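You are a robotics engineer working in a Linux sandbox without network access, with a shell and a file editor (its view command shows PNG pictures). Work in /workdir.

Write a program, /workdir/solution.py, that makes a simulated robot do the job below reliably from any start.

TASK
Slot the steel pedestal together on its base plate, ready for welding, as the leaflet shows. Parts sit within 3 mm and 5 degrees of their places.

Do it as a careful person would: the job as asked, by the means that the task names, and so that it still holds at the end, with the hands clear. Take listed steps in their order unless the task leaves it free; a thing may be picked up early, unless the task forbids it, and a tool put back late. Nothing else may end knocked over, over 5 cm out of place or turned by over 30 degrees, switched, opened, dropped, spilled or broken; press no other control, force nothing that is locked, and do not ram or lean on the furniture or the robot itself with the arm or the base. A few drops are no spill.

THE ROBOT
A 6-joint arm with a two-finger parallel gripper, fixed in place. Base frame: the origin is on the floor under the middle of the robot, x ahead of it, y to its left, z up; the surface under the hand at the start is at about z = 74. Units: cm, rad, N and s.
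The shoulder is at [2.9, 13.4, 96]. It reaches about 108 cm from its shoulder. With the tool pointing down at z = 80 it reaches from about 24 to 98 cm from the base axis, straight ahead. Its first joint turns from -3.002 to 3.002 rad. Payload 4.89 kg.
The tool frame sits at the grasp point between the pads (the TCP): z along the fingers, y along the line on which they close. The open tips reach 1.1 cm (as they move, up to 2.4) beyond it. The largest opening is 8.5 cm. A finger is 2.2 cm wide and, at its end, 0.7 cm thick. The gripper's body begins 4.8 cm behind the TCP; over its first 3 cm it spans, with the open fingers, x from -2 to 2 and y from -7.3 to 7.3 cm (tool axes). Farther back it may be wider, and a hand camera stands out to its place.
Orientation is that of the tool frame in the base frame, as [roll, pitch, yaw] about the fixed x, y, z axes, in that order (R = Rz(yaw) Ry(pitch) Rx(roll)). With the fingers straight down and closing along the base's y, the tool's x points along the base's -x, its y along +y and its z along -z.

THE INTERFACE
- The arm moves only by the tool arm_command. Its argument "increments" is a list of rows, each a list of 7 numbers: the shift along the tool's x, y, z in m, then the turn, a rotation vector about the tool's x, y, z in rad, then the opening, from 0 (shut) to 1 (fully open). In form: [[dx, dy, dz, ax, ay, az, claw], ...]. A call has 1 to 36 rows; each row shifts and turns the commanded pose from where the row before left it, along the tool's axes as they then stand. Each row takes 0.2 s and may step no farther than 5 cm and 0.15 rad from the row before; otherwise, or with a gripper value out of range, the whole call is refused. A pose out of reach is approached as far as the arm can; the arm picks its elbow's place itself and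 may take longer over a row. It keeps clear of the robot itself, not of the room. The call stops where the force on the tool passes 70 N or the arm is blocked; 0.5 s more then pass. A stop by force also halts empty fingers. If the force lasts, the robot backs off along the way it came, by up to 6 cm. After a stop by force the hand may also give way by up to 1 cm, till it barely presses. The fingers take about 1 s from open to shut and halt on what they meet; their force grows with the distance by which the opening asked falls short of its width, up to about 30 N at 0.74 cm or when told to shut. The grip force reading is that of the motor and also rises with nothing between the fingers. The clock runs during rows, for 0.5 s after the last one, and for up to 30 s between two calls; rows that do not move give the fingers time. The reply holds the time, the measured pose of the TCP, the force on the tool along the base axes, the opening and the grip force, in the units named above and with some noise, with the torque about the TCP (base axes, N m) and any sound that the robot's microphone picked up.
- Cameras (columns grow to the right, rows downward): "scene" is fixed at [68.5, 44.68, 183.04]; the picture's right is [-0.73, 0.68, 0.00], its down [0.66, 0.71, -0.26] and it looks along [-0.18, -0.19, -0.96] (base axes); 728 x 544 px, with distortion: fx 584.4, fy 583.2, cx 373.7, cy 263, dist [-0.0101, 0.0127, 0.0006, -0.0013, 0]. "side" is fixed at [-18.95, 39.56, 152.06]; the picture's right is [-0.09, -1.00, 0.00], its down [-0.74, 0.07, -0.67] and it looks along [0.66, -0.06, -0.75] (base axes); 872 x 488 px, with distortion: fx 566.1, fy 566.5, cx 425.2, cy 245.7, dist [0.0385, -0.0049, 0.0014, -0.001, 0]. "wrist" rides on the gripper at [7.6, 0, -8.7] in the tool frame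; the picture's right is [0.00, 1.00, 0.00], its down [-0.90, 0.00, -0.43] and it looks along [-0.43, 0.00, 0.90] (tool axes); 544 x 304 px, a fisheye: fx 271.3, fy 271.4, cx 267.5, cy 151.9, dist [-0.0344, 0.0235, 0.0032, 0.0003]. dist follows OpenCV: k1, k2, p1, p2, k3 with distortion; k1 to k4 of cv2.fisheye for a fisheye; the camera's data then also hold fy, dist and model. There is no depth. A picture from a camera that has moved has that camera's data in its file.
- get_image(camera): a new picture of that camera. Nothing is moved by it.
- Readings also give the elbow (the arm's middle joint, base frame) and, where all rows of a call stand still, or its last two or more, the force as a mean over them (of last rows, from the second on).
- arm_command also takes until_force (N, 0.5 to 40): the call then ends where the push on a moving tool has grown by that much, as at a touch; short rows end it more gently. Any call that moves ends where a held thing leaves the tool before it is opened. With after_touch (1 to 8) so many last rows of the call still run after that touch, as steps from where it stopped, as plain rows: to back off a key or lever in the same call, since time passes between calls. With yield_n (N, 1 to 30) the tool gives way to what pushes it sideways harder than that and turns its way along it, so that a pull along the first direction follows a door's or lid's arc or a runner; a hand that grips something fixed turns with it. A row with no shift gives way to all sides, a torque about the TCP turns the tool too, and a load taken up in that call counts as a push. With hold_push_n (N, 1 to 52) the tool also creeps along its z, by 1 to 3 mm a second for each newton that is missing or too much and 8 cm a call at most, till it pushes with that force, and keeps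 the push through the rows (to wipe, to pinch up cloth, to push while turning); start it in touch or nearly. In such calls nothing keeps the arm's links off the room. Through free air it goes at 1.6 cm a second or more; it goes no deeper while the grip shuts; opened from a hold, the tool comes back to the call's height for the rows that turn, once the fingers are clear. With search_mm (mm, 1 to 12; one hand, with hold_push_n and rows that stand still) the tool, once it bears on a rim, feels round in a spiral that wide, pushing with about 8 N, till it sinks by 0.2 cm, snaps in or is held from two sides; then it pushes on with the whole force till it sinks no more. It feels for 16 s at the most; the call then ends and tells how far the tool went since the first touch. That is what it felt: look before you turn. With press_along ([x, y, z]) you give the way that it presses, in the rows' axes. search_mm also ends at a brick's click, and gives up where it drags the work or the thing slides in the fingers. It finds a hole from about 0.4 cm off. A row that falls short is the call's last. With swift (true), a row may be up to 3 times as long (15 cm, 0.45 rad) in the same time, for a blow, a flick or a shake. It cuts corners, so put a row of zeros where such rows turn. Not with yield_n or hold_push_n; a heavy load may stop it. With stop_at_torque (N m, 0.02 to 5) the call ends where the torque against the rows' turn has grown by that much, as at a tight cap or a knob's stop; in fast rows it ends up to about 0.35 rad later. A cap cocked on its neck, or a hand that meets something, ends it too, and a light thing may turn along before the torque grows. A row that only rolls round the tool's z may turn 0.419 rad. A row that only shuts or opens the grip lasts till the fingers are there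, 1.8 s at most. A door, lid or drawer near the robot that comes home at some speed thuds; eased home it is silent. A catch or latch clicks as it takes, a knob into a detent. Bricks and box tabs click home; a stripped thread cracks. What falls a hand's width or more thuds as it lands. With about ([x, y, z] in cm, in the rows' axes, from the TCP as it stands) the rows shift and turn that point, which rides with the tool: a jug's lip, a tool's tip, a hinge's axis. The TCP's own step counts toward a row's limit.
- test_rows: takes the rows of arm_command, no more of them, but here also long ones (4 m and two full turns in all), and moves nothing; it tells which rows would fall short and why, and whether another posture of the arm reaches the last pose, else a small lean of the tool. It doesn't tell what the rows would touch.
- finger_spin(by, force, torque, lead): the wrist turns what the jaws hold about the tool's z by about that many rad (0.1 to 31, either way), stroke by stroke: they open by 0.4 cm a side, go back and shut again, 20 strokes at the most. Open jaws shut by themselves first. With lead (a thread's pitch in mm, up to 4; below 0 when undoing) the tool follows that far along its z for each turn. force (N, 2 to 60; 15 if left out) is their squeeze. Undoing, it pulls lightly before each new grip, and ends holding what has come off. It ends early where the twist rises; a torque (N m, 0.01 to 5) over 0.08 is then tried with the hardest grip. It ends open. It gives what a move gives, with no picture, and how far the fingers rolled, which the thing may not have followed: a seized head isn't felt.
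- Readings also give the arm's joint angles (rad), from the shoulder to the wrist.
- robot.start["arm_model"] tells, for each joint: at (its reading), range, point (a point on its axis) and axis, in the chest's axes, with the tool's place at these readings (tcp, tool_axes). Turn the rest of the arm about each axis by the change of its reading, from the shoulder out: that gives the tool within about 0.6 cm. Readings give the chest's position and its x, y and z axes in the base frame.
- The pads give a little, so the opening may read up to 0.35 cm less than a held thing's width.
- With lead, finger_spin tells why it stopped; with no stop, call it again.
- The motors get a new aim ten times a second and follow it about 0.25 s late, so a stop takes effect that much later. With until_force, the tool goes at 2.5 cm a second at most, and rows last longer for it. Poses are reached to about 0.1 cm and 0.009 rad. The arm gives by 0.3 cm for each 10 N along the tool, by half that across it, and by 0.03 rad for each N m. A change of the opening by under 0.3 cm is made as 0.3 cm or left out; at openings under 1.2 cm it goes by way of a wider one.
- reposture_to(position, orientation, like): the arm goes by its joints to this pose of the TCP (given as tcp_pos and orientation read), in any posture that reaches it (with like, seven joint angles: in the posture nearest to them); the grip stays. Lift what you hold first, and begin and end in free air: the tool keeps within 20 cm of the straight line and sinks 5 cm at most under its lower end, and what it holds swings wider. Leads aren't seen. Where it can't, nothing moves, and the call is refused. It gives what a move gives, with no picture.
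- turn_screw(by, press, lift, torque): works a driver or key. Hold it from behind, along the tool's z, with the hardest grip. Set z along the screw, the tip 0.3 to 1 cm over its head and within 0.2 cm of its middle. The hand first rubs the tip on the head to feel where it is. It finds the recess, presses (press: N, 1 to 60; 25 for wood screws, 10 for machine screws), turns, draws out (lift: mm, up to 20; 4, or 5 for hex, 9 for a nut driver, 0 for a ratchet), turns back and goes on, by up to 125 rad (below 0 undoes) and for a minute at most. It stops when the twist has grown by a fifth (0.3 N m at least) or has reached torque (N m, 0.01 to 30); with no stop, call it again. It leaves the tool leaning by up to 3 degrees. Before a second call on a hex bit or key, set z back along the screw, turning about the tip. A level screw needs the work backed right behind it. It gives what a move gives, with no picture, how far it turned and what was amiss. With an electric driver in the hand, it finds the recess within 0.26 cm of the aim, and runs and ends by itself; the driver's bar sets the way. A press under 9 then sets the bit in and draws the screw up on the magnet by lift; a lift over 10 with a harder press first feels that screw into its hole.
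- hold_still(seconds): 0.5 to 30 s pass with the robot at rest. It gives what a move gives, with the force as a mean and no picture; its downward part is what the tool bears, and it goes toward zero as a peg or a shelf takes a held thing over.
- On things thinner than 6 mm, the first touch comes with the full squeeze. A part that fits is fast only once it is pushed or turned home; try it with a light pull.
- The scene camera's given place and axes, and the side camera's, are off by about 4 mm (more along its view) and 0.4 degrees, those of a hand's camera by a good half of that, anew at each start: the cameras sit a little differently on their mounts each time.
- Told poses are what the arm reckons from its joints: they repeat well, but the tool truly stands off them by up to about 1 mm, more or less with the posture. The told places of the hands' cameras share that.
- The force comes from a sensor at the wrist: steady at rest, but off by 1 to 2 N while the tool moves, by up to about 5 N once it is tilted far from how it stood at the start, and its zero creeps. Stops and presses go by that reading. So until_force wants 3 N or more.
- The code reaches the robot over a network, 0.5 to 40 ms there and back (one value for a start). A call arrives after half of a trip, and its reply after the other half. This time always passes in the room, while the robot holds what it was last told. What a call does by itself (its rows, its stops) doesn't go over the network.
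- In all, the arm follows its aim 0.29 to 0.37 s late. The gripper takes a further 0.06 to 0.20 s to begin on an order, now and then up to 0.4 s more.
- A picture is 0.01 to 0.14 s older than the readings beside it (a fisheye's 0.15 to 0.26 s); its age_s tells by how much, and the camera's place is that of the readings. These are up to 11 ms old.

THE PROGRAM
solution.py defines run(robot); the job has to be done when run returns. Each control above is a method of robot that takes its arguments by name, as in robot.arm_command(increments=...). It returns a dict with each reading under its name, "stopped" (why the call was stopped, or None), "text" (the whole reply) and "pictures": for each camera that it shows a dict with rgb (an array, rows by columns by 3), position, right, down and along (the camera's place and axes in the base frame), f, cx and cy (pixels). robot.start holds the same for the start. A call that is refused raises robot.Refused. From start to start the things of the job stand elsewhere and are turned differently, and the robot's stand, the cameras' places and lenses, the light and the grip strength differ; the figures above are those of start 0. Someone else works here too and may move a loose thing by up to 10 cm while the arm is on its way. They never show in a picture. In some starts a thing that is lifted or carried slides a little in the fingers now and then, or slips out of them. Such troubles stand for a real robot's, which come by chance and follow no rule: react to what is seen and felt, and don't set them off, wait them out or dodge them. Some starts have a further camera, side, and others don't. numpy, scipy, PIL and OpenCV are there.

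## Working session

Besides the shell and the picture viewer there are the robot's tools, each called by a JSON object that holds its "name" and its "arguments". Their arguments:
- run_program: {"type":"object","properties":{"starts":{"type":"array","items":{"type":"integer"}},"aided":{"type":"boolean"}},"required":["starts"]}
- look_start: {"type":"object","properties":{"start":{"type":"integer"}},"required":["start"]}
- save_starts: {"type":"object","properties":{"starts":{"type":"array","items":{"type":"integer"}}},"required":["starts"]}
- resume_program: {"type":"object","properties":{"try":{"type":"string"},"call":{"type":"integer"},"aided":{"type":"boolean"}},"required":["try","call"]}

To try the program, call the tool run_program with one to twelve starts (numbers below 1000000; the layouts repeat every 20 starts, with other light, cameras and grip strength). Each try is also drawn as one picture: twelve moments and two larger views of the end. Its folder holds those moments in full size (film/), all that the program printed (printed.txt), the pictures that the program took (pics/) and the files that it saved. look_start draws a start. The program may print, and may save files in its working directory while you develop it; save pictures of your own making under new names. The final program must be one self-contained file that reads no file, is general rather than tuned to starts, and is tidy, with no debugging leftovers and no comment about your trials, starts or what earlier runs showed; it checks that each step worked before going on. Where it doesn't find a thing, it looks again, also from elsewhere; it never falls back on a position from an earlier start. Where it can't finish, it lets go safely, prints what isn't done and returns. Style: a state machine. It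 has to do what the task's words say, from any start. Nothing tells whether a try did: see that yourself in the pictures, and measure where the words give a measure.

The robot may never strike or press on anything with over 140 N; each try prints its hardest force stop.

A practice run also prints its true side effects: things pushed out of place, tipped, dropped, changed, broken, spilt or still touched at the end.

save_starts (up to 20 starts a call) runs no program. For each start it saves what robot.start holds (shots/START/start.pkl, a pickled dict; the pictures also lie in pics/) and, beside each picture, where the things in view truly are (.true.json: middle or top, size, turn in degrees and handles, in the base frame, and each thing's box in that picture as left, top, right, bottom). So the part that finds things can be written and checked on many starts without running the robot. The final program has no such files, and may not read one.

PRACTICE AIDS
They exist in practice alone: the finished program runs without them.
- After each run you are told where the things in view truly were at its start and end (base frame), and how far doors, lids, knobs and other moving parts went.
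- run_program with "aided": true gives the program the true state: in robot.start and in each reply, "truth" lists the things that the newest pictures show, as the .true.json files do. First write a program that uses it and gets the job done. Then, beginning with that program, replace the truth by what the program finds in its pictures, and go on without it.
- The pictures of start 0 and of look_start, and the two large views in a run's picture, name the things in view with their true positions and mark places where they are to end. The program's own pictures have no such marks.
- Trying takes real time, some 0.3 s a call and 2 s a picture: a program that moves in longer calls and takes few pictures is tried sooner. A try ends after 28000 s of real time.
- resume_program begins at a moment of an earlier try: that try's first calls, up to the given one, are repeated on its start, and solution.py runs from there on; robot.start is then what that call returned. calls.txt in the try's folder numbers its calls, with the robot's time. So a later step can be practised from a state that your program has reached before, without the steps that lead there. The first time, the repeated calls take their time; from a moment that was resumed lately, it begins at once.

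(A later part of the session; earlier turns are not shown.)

```bash
cd /workdir && cat src/p2_find.py src/p3_parts.py
```

```text
# ---------------------------------------------------------------- the bench

BENCH_HEIGHT, BENCH = 74.0, (0.0, 12.0, 120.0, 70.0)
BASE_TOP, RACK_TOP = 1.0, 1.4
BASE = (0.0, 0.0, 24.0, 14.0)
RACKS = ((-28.0, -3.0, 21.0, 25.0), (29.5, -3.0, 24.0, 25.0))
CORNERS = ((-10.3, 5.2), (10.3, 5.2), (-10.3, -5.2), (10.3, -5.2))
BASE_RIM = polygon(rectangle(*BASE), 1.0)
BASE_BORDER = np.vstack([BASE_RIM] + [circle(x, y, 0.72, hole=True) for x, y in CORNERS])
BASE_OUTLINE = np.vstack([BASE_BORDER] + [slot(x, y, 2.03, 0.44) for x in (-3, 3) for y in (-2, 2)]
                         + [slot(x, 0, 0.44, 2.03) for x in (-7.77, 7.77)])
LEAFLET_WIDTH, LEAFLET_HEIGHT, LEAFLET_LEAN, LEAFLET_FOOT = 42.0, 30.5, np.radians(30), 17.0


def block(x, y, length, width, top):
    """A box (pose, half sizes) that reaches from under the bench's top up to that height."""
    return pose_of(x, y, top - 5), np.array([length / 2, width / 2, 5])


BENCH_BOX, BASE_BOX = block(0, 0, 400, 400, 0), block(*BASE, BASE_TOP)
WALL_BOXES = [(pose_of(-112), np.array([50, 200, 200])), (pose_of(-62, -32), np.array([11, 12, 60]))]    # with the extinguisher
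RACK_BOXES = ([block(*rack, RACK_TOP) for rack in RACKS] + [block(x, -11, 1.2, 5.0, 2.4) for x in (24, 35)]
              + [block(x, -14, 1.2, 1.2, 1.9) for x in (-37, -19, 19, 40)])


def on_bench(point, margin):
    return (abs(point[:2] - np.array(BENCH[:2])) < np.array(BENCH[2:]) / 2 - margin).all()


def leaflet_boxes(leaflet):
    sheet = leaflet @ pose_of(roll=-LEAFLET_LEAN) @ pose_of(z=LEAFLET_HEIGHT / 2)
    return [(sheet, np.array([LEAFLET_WIDTH, 0.6, LEAFLET_HEIGHT]) / 2),
            (leaflet @ pose_of(0, LEAFLET_FOOT / 2), np.array([LEAFLET_WIDTH, LEAFLET_FOOT, 1.0]) / 2),
            (leaflet @ pose_of(0, 12.5, 7), np.array([LEAFLET_WIDTH, 9, 14]) / 2)]


def find_fixture(pictures):
    """The pose of the base plate and its two racks as gaps in the bench's green, and a score."""
    cell = 0.5
    xs, ys = np.arange(-70, 160, cell), np.arange(-140, 140, cell)
    ground = grid(xs, ys, BASE_TOP)
    green = np.max([picture.sample(bench(picture.rgb), ground, 0) for picture in pictures], 0)
    span = np.arange(-48, 48.1, cell)
    points = grid(span, span, 0)
    best = (-1, None)
    for yaw in np.radians(np.arange(0, 360, 1.5)):
        local = carried(pose_of(yaw=-yaw), points)
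        outside = np.min([np.maximum(abs(local[..., 0] - x) - length / 2, abs(local[..., 1] - y) - width / 2)
                          for x, y, length, width in (BASE, *RACKS)], 0)
        margin, face = (outside > 0) & (outside < 2.5), (outside < 0) & (outside > -4)
        scores = cv2.filter2D(green, -1, margin / margin.sum() - face / face.sum(), borderType=cv2.BORDER_CONSTANT)
        row, column = np.unravel_index(scores.argmax(), scores.shape)
        if scores[row, column] > best[0]:
            best = (scores[row, column], pose_of(xs[column], ys[row], 0, yaw))
    return best[1], best[0]


def leaflet_border(inset):
    """Points round the leaflet's sheet, that far inside its edge, from the middle of its foot."""
    half = LEAFLET_WIDTH / 2 - inset
    flat = ([(x, y) for x in np.linspace(-19, 19, 12) for y in (inset, LEAFLET_HEIGHT - inset)]
            + [(x, y) for x in (-half, half) for y in np.linspace(2, LEAFLET_HEIGHT - 2, 10)])
    return np.array([(x, y * np.sin(LEAFLET_LEAN), y * np.cos(LEAFLET_LEAN)) for x, y in flat])


def find_leaflet(pictures):
    """The pose of the standing leaflet, from its light outline in the pictures, and a score."""
    images = [cv2.GaussianBlur(paper(picture.rgb) - 0.5 * bench(picture.rgb), (0, 0), 1.5) for picture in pictures]

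    def search(xs, ys, yaws, inset):
        feet = grid(xs, ys, 0).reshape(-1, 1, 3)
        best = (-np.inf,)
        for yaw in yaws:
            inner, outer = (feet + carried(pose_of(yaw=yaw), leaflet_border(s * inset)) for s in (1, -1))
            scores = sum(np.nan_to_num(picture.sample(image, inner) - picture.sample(image, outer)).mean(1)
                         for picture, image in zip(pictures, images))
            best = max(best, (scores.max() / len(pictures), *feet[scores.argmax(), 0, :2], yaw))
        return best

    score, x, y, yaw = search(np.arange(-50, 51, 2.0), np.arange(0, 41, 2.0), np.radians(np.arange(-60, 61, 4)), 2.0)
    near = np.arange(-3, 3.1, 0.4)
    score, x, y, yaw = search(x + near, y + near, yaw + np.radians(np.arange(-5, 5.1, 1)), 0.8)
    return pose_of(x, y, 0, yaw), score


# ---------------------------------------------------------------- the parts

UPRIGHT, LYING, UPSIDE_DOWN = 0.0, QUARTER, np.pi    # the ways to rest, as tilts about a part's x
FULL_OPENING = 8.5


def finger_reach(opening):
    """How far the fingertips stand beyond the TCP: they swing forward as they close."""
    return 2.4 - 5.715 + np.sqrt(5.715 ** 2 - (opening / 2 - 0.6) ** 2)


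@dataclass(eq=False)
class Grip:
    tips: np.ndarray         # where the fingertips end up, with the tool's axes, in the part's frame
    width: float
    cost: float = 0.0
    shallow: bool = False    # it holds only if the tips go right down to what the part lies on

    @property
    def hand(self):
        return self.tips @ pose_of(z=-finger_reach(self.width))

    @property
    def opening(self):
        return self.width + (1.0 if self.shallow else 1.5)


@dataclass(eq=False)
class Kind:
    name: str
    edges: np.ndarray
    rests: tuple
    grips: list
    seats: list
    stores: list
    depth: float             # how far it sinks into its opening
    spins: int = 2           # in how many positions round its z it looks the same

    def __post_init__(self):
        self.low, self.high = self.edges[:, :3].min(0), self.edges[:, :3].max(0)
        self.centre = (self.low + self.high) / 2
        self.turns = np.array([pose_of(yaw=2 * np.pi * i / self.spins) for i in range(self.spins)])

    def resting(self, rest, slant=0.0, toward=0.0):
        """Its pose when it rests that way on the bench, over the origin; with a slant it leans on something."""
        pose = pose_of(roll=slant) @ pose_of(yaw=toward, roll=rest) @ pose_of(*-self.centre)
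        return shifted(pose, z=-carried(pose, self.edges[:, :3])[:, 2].min())

    def leaning(self):
        """Poses in which it may be propped up on another thing."""
        slants = [*product((-0.45, -0.85), np.arange(4) * QUARTER), (-1.2, 0)]
        return [] if self in RINGS else [self.resting(self.rests[-1], *slant) for slant in slants]

    def outline(self, pose):
        """The edges of the faces that look upward in that pose, and so are lighter than the rest."""
        face, beyond = self.edges[:, 3:6] @ pose[2, :3], self.edges[:, 6:] @ pose[2, :3]
        return self.edges[(face > 0.45) & (face - beyond > 0.35)]


def plate(name, right_half, spans, seats, stores, depth, holes=()):
    """An upright plate, from the corners of its right half going up.

    It is pinched from above. Lying flat, it is taken by its edges at one of the spans (x, height).
    """
    corners = right_half + [(-x, z) for x, z in right_half[::-1]]
    edges = placed(pose_of(y=-0.2, roll=QUARTER), slab(corners, 0.4, holes))
    length, height = np.ptp(corners, axis=0)
    pinch = min(3.2, height - 0.8)
    grips = [Grip(hand_at(x, 0, -reach, 0), 0.4, abs(x) / 3 + (pinch - reach) / 2)
             for x in (0, -length / 5, length / 5) for reach in (pinch, 1.6)]
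    across = [(x, -span / 2, 0, span) for x, span in spans] + [(0, -2.2, QUARTER, length)] * bool(length < 7)
    grips += [Grip(pose_of(x, 0, z, roll=-QUARTER) @ hand_at(0, 0, -0.18, heading + flip), span, abs(x) / 5 + heading / 4, True)
              for x, z, heading, span in across for flip in (0, np.pi)]
    return Kind(name, edges, (UPRIGHT, LYING), grips, seats, stores, depth)


def ring(name, radius, spigot, bore, seats):
    """A bored head on a spigot. Lying on its side, it is posed with its y upward."""
    flanks = [(side * (radius if z > -1.6 else spigot), 0, z, 0, 1, 0, side, 0, 0)
              for side in (-1, 1) for z in np.arange(-0.1, -2.5, -0.2)]
    top, end, hole = circle(0, 0, radius - 0.03), circle(0, 0, spigot), circle(0, 0, bore, hole=True)
    edges = np.vstack([both_ways(top, underside(top, 1.6), underside(end, 2.5)), hole, underside(hole, 2.5), flanks])
    width = 2 * radius
    from_above = [Grip(hand_at(0, 0, -reach, 0), width, 2.4 * (1.35 - reach)) for reach in (1.35, 1.05, 0.8)]
    from_below = [Grip(hand_at(0, 0, -0.3, 0, np.pi), width)]
    from_the_side = [Grip(hand_at(0.55, 0, -0.8, 0, QUARTER), width),
                     Grip(hand_at(0.55, 0, -1.25, 0, QUARTER) @ pose_of(yaw=QUARTER), 2.5, 0.5)]
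    grips = [replace(grip, tips=grip.tips @ pose_of(yaw=flip) @ pose_of(x), cost=grip.cost + abs(x))
             for grip in from_above + from_below + from_the_side for flip in (0, np.pi) for x in (0, -0.5, 0.5)]
    grips += [Grip(hand_at(0, 0, 0, 0, lean) @ pose_of(z=1.35 - abs(lean)), width, abs(lean)) for lean in (-0.3, 0.2, 0.4)]
    grips += [Grip(hand_at(radius - 0.92, 0, z, 0, lean) @ pose_of(yaw=flip), width)
              for z, lean in ((-1.4, QUARTER / 2), (-0.88, 3 * QUARTER / 2)) for flip in (0, np.pi)]
    return Kind(name, edges, (UPRIGHT, LYING, UPSIDE_DOWN), grips, seats, [], 0.9, spins=36)


WEB = plate("long web",
            [(2, -5), (2, -5.9), (4, -5.9), (4, -5), (7.5, -5), (7.5, 0), (5.72, 0), (5.72, -2.5), (5.28, -2.5),
             (5.28, 0), (3.55, 0), (3.55, 0.5), (1.95, 0.5), (1.95, 0), (0.22, 0), (0.22, -2.5)],
            [(0, 5), (-5.6, 5), (5.6, 5)],
            [pose_of(0, y, 6.0) for y in (2, -2)], [pose_of(-28, y, 6.4) for y in (2, 7)], 0.9)
RIB = plate("cross rib", [(1.78, -5), (1.78, -2.5), (2.22, -2.5), (2.22, -5), (5.5, -5), (5.5, -3.75), (2.9, 0)],
            [(0, 5), (-2, 5), (2, 5)],
            [pose_of(x, 0, 6.0, QUARTER) for x in (0, -5.5, 5.5)], [pose_of(24.5, y, 5.4) for y in (-3, 2, 7)], 5.0)
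END_PLATE = plate("end plate", [(1, -5.9), (1, -5), (2.9, -5), (2.9, 0)], [(0, 5.9), (-2.3, 5), (2.3, 5)],
                  [pose_of(x, 0, 6.0, QUARTER) for x in (7.77, -7.77)], [pose_of(x, -5, 6.4) for x in (-23, -33)], 0.9)
TOP_PLATE = Kind("top plate",
                 slab(rectangle(0, 0, 17, 5.6), 0.5,
                      [slot(x, y, 1.63, 0.43) for x in (-2.75, 2.75) for y in (-2, 2)]
                      + [slot(x, 0, 0.43, 1.64) for x in (-7, 7)] + [circle(x, 0, 0.87, hole=True) for x in (-2.75, 2.75)]),
                 (UPRIGHT,),
                 [Grip(hand_at(x, 0, -reach, 0), 5.6, abs(x) / 2 - reach, reach < 0.5)
                  for x in (1.7, -1.7, 3.8, -3.8, 7, -7) for reach in (1.05, 0.48)],
                 [pose_of(0, 0, 6.5)], [pose_of(29.5, -11, 2.9)], 0.5)
BUSH = ring("wide bush", 1.25, 0.83, 0.5, [pose_of(x, 0, 8.1) for x in (-2.75, 2.75)])
LUG = plate("lifting lug",
            [(0.8, -3.8), (0.8, -3.3), (1.5, -3.3)]
            + [(1.5 * np.cos(a), 1.5 * np.sin(a) - 1.5) for a in np.radians(np.arange(0, 90, 12))], [(0, 3.8)],
            [pose_of(x, 0, 9.8, QUARTER) for x in (7, -7)], [pose_of(x, -11.5, 4.7) for x in (-24, -32)], 0.5,
            [circle(0, -1.5, 0.62, hole=True)])
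BOSS = ring("corner boss", 1.0, 0.66, 0.4, [pose_of(x, y, 2.6) for x, y in CORNERS])
ORDER, RINGS = (WEB, RIB, END_PLATE, TOP_PLATE, BUSH, LUG, BOSS), (BUSH, BOSS)


@dataclass(eq=False)
class Part:
    kind: Kind
    pose: np.ndarray

    @property
    def middle(self):
        return carried(self.pose, self.kind.centre)

    @property
    def bottom(self):
        return carried(self.pose, self.kind.edges[:, :3])[:, 2].min()

    @property
    def foot(self):
        return np.array([*self.middle[:2], self.bottom])

    @property
    def box(self):
        return self.pose @ pose_of(*self.kind.centre), (self.kind.high - self.kind.low) / 2

    @property
    def rest(self):
        tilt = np.arccos(np.clip(self.pose[2, 2], -1, 1))
        return min(self.kind.rests, key=lambda rest: abs(rest - tilt))

    def moved(self, x=0.0, y=0.0, z=0.0, yaw=0.0, pitch=0.0, roll=0.0):
        """The part shifted, and turned about its middle."""
        middle = self.middle
        return Part(self.kind, pose_of(*middle + (x, y, z), yaw, pitch, roll) @ shifted(self.pose, *-middle))

    def levelled(self):
        """The part resting squarely, if that is within what a measurement may be off."""
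        yaw = np.arctan2(self.pose[1, 0], self.pose[0, 0])
        level = Part(self.kind, pose_of(yaw=yaw) @ self.kind.resting(self.rest))
        level = level.moved(*self.middle - level.middle)
        gaps = carried(level.pose, self.kind.edges[:, :3]) - carried(self.pose, self.kind.edges[:, :3])
        return level if norm(gaps, axis=1).max() < 0.3 else self

    def sits_at(self, seat, within):
        turn = min(norm(turn_between(self.pose @ turn, seat.pose)) for turn in self.kind.turns)
        return norm(self.middle - seat.middle) < within and turn < 0.15


# ---------------------------------------------------------------- finding parts

ANY_WAY, ON_THE_LEVEL = (1, 1, 1, 0.2, 0.1, 0.1), (0.5, 0.5, 0, 0.05, 0, 0)


def measure(pictures, part, spread):
    """The part as fitted to the pictures from where it is expected, and the share of it that was seen."""
    outline = part.kind.outline(part.pose)

    def views(numbers):
        expected = placed(part.moved(*numbers).pose, outline)
        return [(picture, expected) for picture in pictures]

    numbers, share = fit_edges(views, np.zeros(6), spread, bright_metal, (5, 3, 2, 1.5))
    return part.moved(*numbers), share


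def looks_yellow(picture, part):
    """Glare may whiten a boss's top, so its flank counts too."""
    inside = carried(part.pose, 0.2 * part.kind.centre + 0.8 * part.kind.edges[None, :, :3])
    red, blue = (picture.sample(picture.rgb[..., i], inside, 0) for i in (0, 2))
    return (red - blue > 0.25 * (red + 20)).mean() > 0.22


def confirm(picture, part):
    """The part as the picture shows it, or None if it is not where it is thought to be."""
    found, share = measure([picture], part, ON_THE_LEVEL)
    shift = carried(inv(part.pose), found.middle) - part.kind.centre
    if part.rest == UPRIGHT and part.kind not in (TOP_PLATE, *RINGS):
        return part if share > 0.35 and abs(shift[1]) < 0.3 else None    # seen from its end, its length tells little
    return found if share > 0.35 and norm(shift) < 0.4 else None


def sightings(picture, kind, poses, place, radius, boxes):
    """What looks like such a part in one of the poses, turned any way, round a place and apart from the boxes.

    Gives pairs of a score and a part, the best first.
    """
    found = []
    for pose in poses:
        turn = 2 * np.pi if abs(pose[2, 2]) < 0.99 else 0 if kind in RINGS else np.pi
        pose = shifted(pose, z=place[2])
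        fits = match_outline(picture, bright_metal, placed(pose, kind.outline(pose)), place, radius, turn, boxes)
        found += [(score, Part(kind, shift @ pose)) for score, shift in fits]
    found = [(score, part) for score, part in found if looks_yellow(picture, part) == (kind is BOSS)]
    return sorted(found, key=lambda sighting: -sighting[0])


def identify(pictures, kind, place, boxes, guesses):
    """Yields the parts of that kind that the pictures agree on round a place, the surest first."""

    def likeliest(poses, some_pictures, count):
        seen = [sighting for picture in some_pictures for sighting in sightings(picture, kind, poses, place, 4.5, boxes)]
        return [part for _, part in sorted(seen, key=lambda sighting: -sighting[0])[:count]]

    def fitting(parts):
        fits = sorted((measure(pictures, part, ANY_WAY) for part in parts), key=lambda fit: -fit[1])
        return [part for part, share in fits
                if part.bottom > -0.45 and share > (0.5 if kind in RINGS and part.rest == LYING else 0.65)]

    yield from fitting(guesses + [part for rest in kind.rests for part in likeliest([kind.resting(rest)], pictures, 4)])
    yield from fitting(likeliest(kind.leaning(), pictures[1:2], 10))
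```

```bash
cd /workdir && cat src/p4_arm.py src/p5_plan.py
```

```text
# ---------------------------------------------------------------- the arm

WRIST_CAMERA, WRIST_VIEW = np.array([7.6, 0, -8.7]), np.array([-0.43, 0, 0.9])
FIRST_AXIS, SHOULDER_OFFSET, WRIST_LINK, HAND_LENGTH = np.array([6.0, 0, 96]), 13.4, 10.0, 24.2


class Trouble(Exception):
    """A step did not go as planned."""


def row_between(a, b):
    return [*(inv(a) @ b)[:3, 3] / 100, *turn_between(a, b)]


class Arm:
    """The robot's arm and cameras, spoken to in the work frame."""

    def __init__(self, robot):
        self.robot = robot
        self.reading = robot.start
        self.frame = pose_of(z=BENCH_HEIGHT)
        self.mount = np.eye(4)
        self.bias = np.zeros(3)
        self.eyes = []
        self.aim = self.pose
        self.opening = min(self.width, FULL_OPENING)
        self.fixed_cameras = [name for name in robot.start["pictures"] if name != "wrist"]

    @property
    def told(self):
        return pose_of(*self.reading["tcp_pos"], *self.reading["orientation"][::-1])

    @property
    def pose(self):
        return inv(self.frame) @ shifted(self.told, *self.bias)

    @property
    def width(self):
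        return self.reading["width"]

    @property
    def force(self):
        return self.reading["contact_force"] @ self.frame[:3, :3]

    def rebase(self, change):
        self.frame = self.frame @ change
        self.aim = inv(change) @ self.aim

    # ---- what it can reach

    def posture(self, poses):
        """How far out from the shoulder and how far over it the forearm ends, and the last joint's angle."""
        poses = self.frame @ poses
        x, y, z = (poses[..., :3, i] for i in range(3))
        wrist = poses[..., :3, 3] - HAND_LENGTH * z - FIRST_AXIS
        bearing = (np.arctan2(wrist[..., 1], wrist[..., 0])
                   - np.arcsin(np.minimum(1, SHOULDER_OFFSET / norm(wrist[..., :2], axis=-1))))
        outward = np.stack([np.cos(bearing), np.sin(bearing), 0 * bearing], -1)
        link = np.cross(np.cross([0, 0, 1], outward), z)
        end = wrist + WRIST_LINK * link / (norm(link, axis=-1, keepdims=True) + 1e-9)
        return (end * outward).sum(-1), end[..., 2], np.arctan2(-(link * y).sum(-1), (link * x).sum(-1))

    def twist(self, poses):
        return self.posture(poses)[2]

    def reaches(self, poses):
        out, up, twist = self.posture(poses)
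        return (out > 10) & (np.hypot(out, up) < 78.5) & (abs(twist) < 2.85)

    def turning(self, start, goal, shares):
        """Poses that far from start to goal, turned the way round that the last joint allows."""
        roll = self.twist(goal) - self.twist(start)
        swing = turn_between(start, goal @ pose_of(yaw=-roll))
        poses = start + np.multiply.outer(shares, goal - start)
        turns = Rotation.from_rotvec(np.outer(shares, swing)) * Rotation.from_rotvec(np.outer(shares, [0, 0, roll]))
        poses[:, :3, :3] = start[:3, :3] @ turns.as_matrix()
        return poses

    def can_visit(self, *goals):
        """Asks the robot whether it could go through these poses."""
        poses = [self.aim]
        for goal in goals:
            poses += list(self.turning(poses[-1], goal, np.arange(1, 6) / 5))
        rows = [[*map(float, row_between(a, b)), 0.0] for a, b in zip(poses, poses[1:])]
        try:
            return not self.robot.test_rows(increments=rows).get("would fall short")
        except self.robot.Refused:
            return False

    # ---- seeing

    def picture(self, data):
        picture = Picture(data)
        return picture.posed(inv(self.frame) @ picture.pose)

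    def look(self, camera="wrist"):
        data = self.robot.get_image(camera=camera)["pictures"][camera]
        picture = self.picture(data)
        if camera != "wrist":
            return picture
        self.eyes.append((self.told, np.array(data["position"])))
        return picture.posed(picture.pose @ self.mount)

    def find_bias(self):
        """How far the TCP's readings lie, sideways, from where the wrist camera's places put it."""
        terms = np.vstack([np.c_[told[:2, :3], np.eye(2)] for told, _ in self.eyes] + [[0, 0, 1, 0, 0]])
        gaps = np.concatenate([eye[:2] - told[:2, 3] for told, eye in self.eyes] + [WRIST_CAMERA[2:]])
        self.bias[:2] = np.linalg.lstsq(terms, gaps, rcond=None)[0][3:]

    # ---- moving

    def send(self, goals, step, still=0, **options):
        """Runs rows through these poses; gives why they were stopped, or None."""
        rows, claw = [], float(np.clip(self.opening / FULL_OPENING, 0, 1))
        for goal in goals:
            for pose in poses_between(self.aim, goal, step):
                rows.append([*map(float, row_between(self.aim, pose)), claw])
                self.aim = pose
        rows += [[0.0] * 6 + [claw]] * still
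        for first in range(0, len(rows), 36):
            try:
                self.reading = self.robot.arm_command(increments=rows[first:first + 36], **options)
            except self.robot.Refused as refusal:
                self.aim = self.pose
                raise Trouble(refusal)
            if self.reading["stopped"]:
                self.aim = self.pose
                return self.reading["stopped"]
        return None

    def move(self, *goals, step=4.0, still=0):
        """Goes through free air by way of these poses."""
        stopped = self.send(goals, step, still)
        pose = self.pose
        gap, turn = self.aim[:3, 3] - pose[:3, 3], turn_between(pose, self.aim)
        if stopped or norm(gap) > 2.0 or norm(turn) > 0.2:
            self.aim = pose
            raise Trouble(stopped or "the arm fell short of its aim")
        self.aim = shifted(pose, *np.clip(gap, -0.07, 0.07))
        self.aim[:3, :3] = pose[:3, :3] @ Rotation.from_rotvec(np.clip(turn, -0.005, 0.005)).as_matrix()

    def feel(self, goal, force, step=0.25):
        """Goes slowly toward a pose; tells whether a touch stopped it."""
        stopped = self.send([goal], step, until_force=force)
        if stopped and "left the tool" in stopped:
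            raise Trouble(stopped)
        return bool(stopped)

    def settle(self, goal, height=0.15):
        """Corrects what the last move left between the hand and this pose."""
        for _ in range(3):
            turned = norm(turn_between(self.pose, goal)) > 0.006
            if not turned and (abs(self.pose - goal)[:3, 3] < (0.045, 0.045, height)).all():
                break
            self.aim = self.pose if turned else shifted(self.aim, *(self.pose - self.aim)[:3, 3])
            self.move(goal, still=1)

    def grip(self, opening):
        self.opening = opening
        self.send([], 1.0, still=3)


# ---------------------------------------------------------------- room for the hand

LOAD_FLOOR, TRAVEL, HIGH = 3.2, 15.5, 36.0
ROOM, RELEASE_GAP, SHOVE_GAP, APPROACH = 1.0, 0.9, 0.3, 4.5
SCOOP_SLOPE, SCOOP_OPENING, SCOOP_DEPTH = np.radians(40), 1.9, 1.1
SPOTS = [(-28, -1.5, RACK_TOP), (-28, 4.5, RACK_TOP), (24.5, -0.5, RACK_TOP), (24.5, 4.5, RACK_TOP),
         (0, -14, 0), (29.5, -11, 2.4)]


def hand_spheres(*openings):
    """Balls (x, y, z, radius) in the tool frame that cover the hand at these openings."""
    side = []
    for opening in openings:
        half, tip = opening / 2, finger_reach(opening)
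        side += ([(x, half + 0.35, tip - z, 0.35) for x in (-0.75, 0, 0.75) for z in (0.35, 0.9)]
                 + [(x, half + 0.6, tip - z, 0.6) for x in (-0.5, 0.5) for z in (1.6, 2.4, 3.2)]
                 + [(x, half + 1.9, tip - 5.3, 1.3) for x in (-0.7, 0.7)]
                 + [(0, y, z, 2.0) for y in (1.5, 4.1 + 0.28 * half) for z in (-6.3, -8.5)])
    body = ([(0, 0, z, 4.5) for z in (-10, -14, -18)]
            + [(0, 0, -24, 7.0), (8.2, 0, -10, 2.3), (5, 0, -12, 2.2), (-4.8, 0, -11.5, 3.0)])
    return np.array(side + [(x, -y, z, radius) for x, y, z, radius in side] + body)


def part_spheres(kind, pose=np.eye(4)):
    """Balls that cover a part in that pose."""
    axes = [np.linspace(low + 0.2, high - 0.2, int((high - low) / 1.2 + 1.5)) for low, high in zip(kind.low, kind.high)]
    points = carried(pose, list(product(*axes)))
    return np.c_[points, np.full(len(points), 0.2)]


def clearance(poses, spheres, boxes):
    """For each pose, the least gap between the balls that ride on it and the boxes (pose, half sizes)."""
    centres = spheres[:, :3] @ poses[:, :3, :3].transpose(0, 2, 1) + poses[:, None, :3, 3]
    least = np.full(len(poses), np.inf)
    for pose, half in boxes:
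        beyond = abs((centres - pose[:3, 3]) @ pose[:3, :3]) - half
        gaps = norm(np.maximum(beyond, 0), axis=-1) + np.minimum(beyond.max(-1), 0) - spheres[:, 3]
        least = np.minimum(least, gaps.min(-1))
    return least


def looking_at(point, heading, distance, lean=0.0):
    """The hand's pose that has the point in the middle of the wrist picture."""
    return hand_at(*point, heading, lean) @ pose_of(*(-WRIST_VIEW * distance - WRIST_CAMERA))


def raised(part, angle):
    """The pose of a flat plate whose top edge has been raised by that angle, about its bottom edge."""
    hinge = pose_of(0, part.kind.low[1], part.kind.low[2])
    return part.pose @ hinge @ pose_of(roll=-angle) @ inv(hinge)


def scoop_poses(part, grip):
    """The hand with its fingers round a flat plate's top edge, and where it has lifted that edge."""
    pinch = shifted(grip.hand, z=-SCOOP_DEPTH - grip.tips[2, 3])
    under = pose_of(y=-0.2, roll=-SCOOP_SLOPE) @ pose_of(y=SCOOP_OPENING / 2 - 0.12)
    return part.pose @ under @ pinch, raised(part, SCOOP_SLOPE) @ pinch


def ledges(kind, shelves):
    """Flat poses on the shelves (boxes) in which a plate's top edge sticks out over their edge."""
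    flat, poses = kind.resting(LYING), []
    flat = shifted(flat, y=-flat[1, 3] - (1.3 if kind is LUG else 1.5))
    for (shelf, half), quarter in product(shelves, range(4)):
        along, across = np.roll(half[:2], quarter)
        play = along - min(kind.high[0] + 0.5, 5.5)
        poses += [shelf @ pose_of(yaw=quarter * QUARTER) @ shifted(flat, offset, -across, half[2])
                  for offset in np.linspace(-play, play, 7) if play > 0]
    return poses


@dataclass
class Plan:
    grip: Grip
    goal: Part
    means: str = "grasp"     # or "scoop", or "shove"


class Planner:
    """Knows what stands where, and finds grips, places and ways that leave the hand room."""

    def __init__(self, arm):
        self.arm = arm
        self.leaflet = None
        self.base = np.eye(4)
        self.loose = [Part(kind, pose) for kind in ORDER for pose in kind.stores]
        self.empty = [Part(kind, pose) for kind in ORDER for pose in kind.seats]
        self.seated = []

    def move_base(self, base):
        for seat in self.empty + self.seated:
            seat.pose = base @ inv(self.base) @ seat.pose
        self.base = base

    def shelves(self):
        """The racks, and the top plate while it waits on its stand."""
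        stand = Part(TOP_PLATE, TOP_PLATE.stores[0])
        return RACK_BOXES[:2] + [part.box for part in self.loose if part.kind is TOP_PLATE and part.sits_at(stand, 1)]

    def fixtures(self):
        return [BENCH_BOX, (self.base @ BASE_BOX[0], BASE_BOX[1]), *RACK_BOXES]

    def obstacles(self, but=None):
        parts = [part.box for part in self.loose + self.seated if part is not but]
        return self.fixtures() + WALL_BOXES + leaflet_boxes(self.leaflet) + parts

    def known_above(self, level, but=None):
        """The boxes of the known things that would hide or mimic a part resting at that level."""
        return leaflet_boxes(self.leaflet) + [part.box for part in self.loose + self.seated
                                              if part is not but and part.pose[2, 3] > level + 0.5]

    def support(self, part):
        """The height of the bench, base plate or shelf under the part's middle."""
        return max((pose[2, 3] + half[2] for pose, half in self.fixtures() + self.shelves()
                    if (abs(carried(inv(pose), part.middle)[:2]) < half[:2]).all() and pose[2, 3] < part.bottom), default=0)

    def rate(self, hands, spheres, part=None):
        """How well these poses suit the hand; minus infinity for those that it can't take."""
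        arm, merits = self.arm, np.full(len(hands), -np.inf)
        lean = np.arccos(np.clip(-hands[:, 2, 2], -1, 1))
        which = np.flatnonzero((lean < 1.0) & arm.reaches(hands) & arm.reaches(shifted(hands, z=8)))
        hands = shifted(hands[which], z=0.2)
        room = np.minimum(clearance(hands, spheres, self.obstacles(part)),
                          clearance(hands, spheres, leaflet_boxes(self.leaflet)) - 1.0)
        merits[which] = np.where(room > 0.12, np.minimum(room, 0.8) - lean[which] - 0.1 * abs(arm.twist(hands)), -np.inf)
        return merits

    # ---- grips and goals

    def plan(self, part):
        """A grip and a goal for the part: its seat if it can be, else a rest that is nearer to that."""
        kind, others = part.kind, [other.box for other in self.loose if other is not part]
        seats = [seat for seat in self.empty
                 if seat.kind is kind and clearance(seat.pose[None], part_spheres(kind), others)[0] > -0.1]
        picks, flat = self.picks(part, part), part.rest == LYING and kind not in RINGS
        plan = self.pair(part, picks, seats, part)
        if not plan and flat:
            plan = self.scoop(part, seats) or self.pair(part, picks, self.free(part, ledges(kind, self.shelves()), 1.0), part, True)
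        elif not plan and part.rest != UPRIGHT:
            plan = self.pair(part, picks, self.spots(part, part.rest - QUARTER), part)
        return plan or self.pair(part, picks, self.spots(part, part.rest), part) or self.shove(part)

    def scoop(self, part, seats):
        """A plan to raise a flat plate by its overhanging top edge and take it to one of the seats."""
        grip = part.pose[2, 2] ** 2 < 0.02 and self.scoop_grip(part)
        plan = grip and self.pair(Part(part.kind, raised(part, QUARTER)), [(0, grip)], seats, part)
        return plan and replace(plan, means="scoop")

    def picks(self, part, but):
        """The grips for which there is room on the part, each with its merit."""
        picks, turns = [], part.kind.turns
        for grip in part.kind.grips:
            merits = self.rate(part.pose @ turns @ grip.hand, hand_spheres(grip.opening, grip.width), but)
            if merits.max() > -np.inf:
                picks.append((merits.max() - grip.cost, replace(grip, tips=turns[merits.argmax()] @ grip.tips)))
        return picks

    def free(self, part, poses, margin):
        """The part in those of the poses where it would keep that far from all but what it rests on."""
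        goals, spheres = [Part(part.kind, pose) for pose in poses], part_spheres(part.kind)
        return [goal for goal in goals
                if clearance(shifted(goal.pose[None], z=0.2), spheres, self.obstacles(part))[0] > 0.1
                and clearance(goal.pose[None], spheres, self.known_above(goal.bottom, part))[0] > margin]

    def spots(self, part, rest):
        """Places with room all round where the part could be put down that way."""
        poses = [pose_of(x, y, z, yaw) @ part.kind.resting(rest) for x, y, z in SPOTS
                 for yaw in np.radians((0, -45, 45, -90, 90) if rest == LYING else (0,))
                 if (z <= RACK_TOP or part.kind is TOP_PLATE) and np.hypot(*part.middle[:2] - (x, y)) > 2]
        return self.free(part, poses, margin=2.0)

    def shove(self, part):
        """A plan to push a hemmed-in part along, with the shut fingertips, to where it can be gripped."""
        points, shut = carried(part.pose, part.kind.edges[:, :3]), hand_spheres(0)
        yaw, best = np.arctan2(part.pose[1, 0], part.pose[0, 0]), (-np.inf, None)
        for quarter, skew, distance in product(range(4), (0, -0.4, 0.4), (3, 5, 8, 12)):
            angle = yaw + quarter * QUARTER + skew
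            track = pose_of(*part.middle[:2], 0, angle)
            shift, goal = distance * track[:3, 0], part.moved(*distance * track[:3, 0])
            way = np.array([shifted(part.pose, *share * shift + (0, 0, 0.3)) for share in np.linspace(0, 1, 9)])
            room = clearance(way, part_spheres(part.kind), self.obstacles(part))
            if room.min() < min(room[0], 0.2) - 0.05 or not on_bench(goal.middle, 6):
                continue
            local = carried(inv(track), points)
            local = local[abs(local[:, 1]) < 1.1]
            rear = local[local[:, 0] < local[:, 0].min() + 0.4].min(0)
            tips = np.array([track @ hand_at(rear[0] - SHOVE_GAP - 1.1, 0, rear[2], turn * QUARTER, lean)
                             for turn, lean in product(range(4), (0, -0.25, 0.25))])
            hands = shifted(tips @ pose_of(z=-finger_reach(0)), z=0.3)
            merits = sum(self.rate(shifted(hands, *share * shift), shut, part) for share in (0, 0.5, 1)) / 3
            if merits.max() > -np.inf:
                merit = merits.max() + max((merit for merit, _ in self.picks(goal, part)), default=-np.inf)
                merit -= distance / 20 + abs(skew) + abs(self.support(goal) - self.support(part)) / 2
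                if merit > best[0]:
                    best = merit, Plan(Grip(inv(part.pose) @ tips[merits.argmax()], 0), goal, "shove")
        return best[1]

    def pair(self, part, picks, goals, but, scoopable=False):
        """The best plan that takes the part with one of the picks (merit, grip) to one of the goals."""
        if not goals:
            return None
        turns, options = part.kind.turns, []
        poses = np.array([goal.pose @ turns for goal in goals]).reshape(-1, 4, 4)
        ways = norm(poses[:, :3, 3] - part.pose[:3, 3], axis=1)
        for merit, grip in picks:
            hands = poses @ grip.hand
            roll = abs(self.arm.twist(hands) - self.arm.twist(part.pose @ grip.hand))
            merits = self.rate(hands, hand_spheres(grip.width + RELEASE_GAP, grip.width), but)
            merits += merit - ways / 200 - 0.15 * roll
            for goal, row in zip(goals, merits.reshape(len(goals), -1)):
                if row.max() > -np.inf:
                    options.append((row.max(), grip, goal, goal.pose @ turns[row.argmax()]))
        for _, grip, goal, pose in sorted(options, key=lambda option: -option[0]):
            if scoopable and not self.scoop_grip(goal, but):
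                continue
            if self.arm.can_visit(part.pose @ grip.hand, pose @ grip.hand):
                goal.pose = pose
                return Plan(grip, goal)
        return None

    def scoop_grip(self, part, but=None):
        """The pinch with which a finger gets under the top edge of this flat plate, or None."""
        for turn in part.kind.turns:
            grip = replace(part.kind.grips[0], tips=turn @ part.kind.grips[0].tips)
            under, lifted = scoop_poses(part, grip)
            hands = np.array([under @ pose_of(z=-4), under, lifted, raised(part, QUARTER) @ grip.hand])
            if self.rate(hands, hand_spheres(SCOOP_OPENING), but or part).min() > -np.inf and self.arm.can_visit(*hands):
                return grip
        return None

    # ---- views and ways

    def viewpoint(self, point, heading, distance):
        """A free pose from which the wrist camera looks at the point, as nearly as wished."""
        options = list(product((0, -0.3, 0.3, -0.7, 0.7), (0, 0.25, 0.5, 0.75), (0, 4, 9, 15)))
        hands = np.array([looking_at(point, heading + turn, distance + back, lean) for turn, lean, back in options])
        spheres = hand_spheres(FULL_OPENING)
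        spheres[:, 3] += 1.5
        merits = self.rate(hands, spheres) - [abs(turn) + back / 12 for turn, _, back in options]
        return hands[merits.argmax()] if merits.max() > -np.inf else None

    def route(self, goal, least, part=None, held=None):
        """Poses that lead up, across and down to a goal. A load is kept low and is led round the pedestal."""
        arm, start = self.arm, self.arm.aim
        spheres, boxes = hand_spheres(arm.opening), self.obstacles(part if held is not None else None)
        if held is not None:
            spheres = np.vstack([spheres, part_spheres(part.kind, held)])
            boxes.append(block(0, 0, 400, 400, LOAD_FLOOR))
        samples = arm.turning(start, goal, np.linspace(0, 1, 9))
        angle = sum(norm(turn_between(a, b)) for a, b in zip(samples, samples[1:]))

        def lack(poses):
            return np.maximum(ROOM - clearance(poses, spheres, boxes), 0.6 * ROOM * ~arm.reaches(poses))

        def over(pose):
            heights = pose[2, 3] + np.arange(0, 20, 0.5)
            costs = 50 * lack(np.array([at_height(pose, z) for z in heights])) + abs(heights - least)
            return heights[costs.argmin()]

        def along(corners, step):
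            """Poses along a line of corners (x, y, z, share of the turn)."""
            points = []
            for a, b in zip(corners, corners[1:]):
                count = int(np.ceil(max(norm((b - a)[:3]) / step, (b - a)[3] * angle / 0.13)))
                points += list(np.linspace(a, b, count + 1)[1:])
            points = np.array(points or corners[-1:])
            poses = arm.turning(start, goal, points[:, 3])
            poses[:, :3, 3] = points[:, :3]
            return poses

        def length(corners):
            return norm(np.diff(corners[:, :3], axis=0), axis=1) @ (corners[1:, 2] + corners[:-1, 2]) ** 2

        (x0, y0, z0), (x1, y1, z1) = start[:3, 3], goal[:3, 3]
        near = max(0.0, 1 - 11 / (np.hypot(x1 - x0, y1 - y0) + 1e-6))
        ways = [[], [(x0 + near * (x1 - x0), y0 + near * (y1 - y0), near)]]
        for lane in (-12, 2, 12):
            ways += [[(x0, lane, 0)], [(x1, lane, 1)], [(x0, lane, 0), (x1, lane, 1)]]
        first, last, routes = over(start), over(goal), []
        for level, way in product(min(first, last) + np.arange(0, 20, 2.0), ways):
            corners = [(x0, y0, z, 0) for z in (z0, first, max(first, level))] + [(x, y, level, s) for x, y, s in way]
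            x, y, z, share = corners[-1]
            corners += [(x, y, max(last, z), share)] + [(x1, y1, z, 1) for z in (max(last, level), last, z1)]
            routes.append(np.array(corners))
        best = (ROOM, None)
        for route in sorted(routes, key=length):
            best = min(best, (lack(along(route[1:-1], 1.5)).max(), route), key=lambda option: option[0])
            if best[0] == 0:
                break
        if best[1] is None:
            raise Trouble("there is no free way")
        return along(best[1], 3.0)
```

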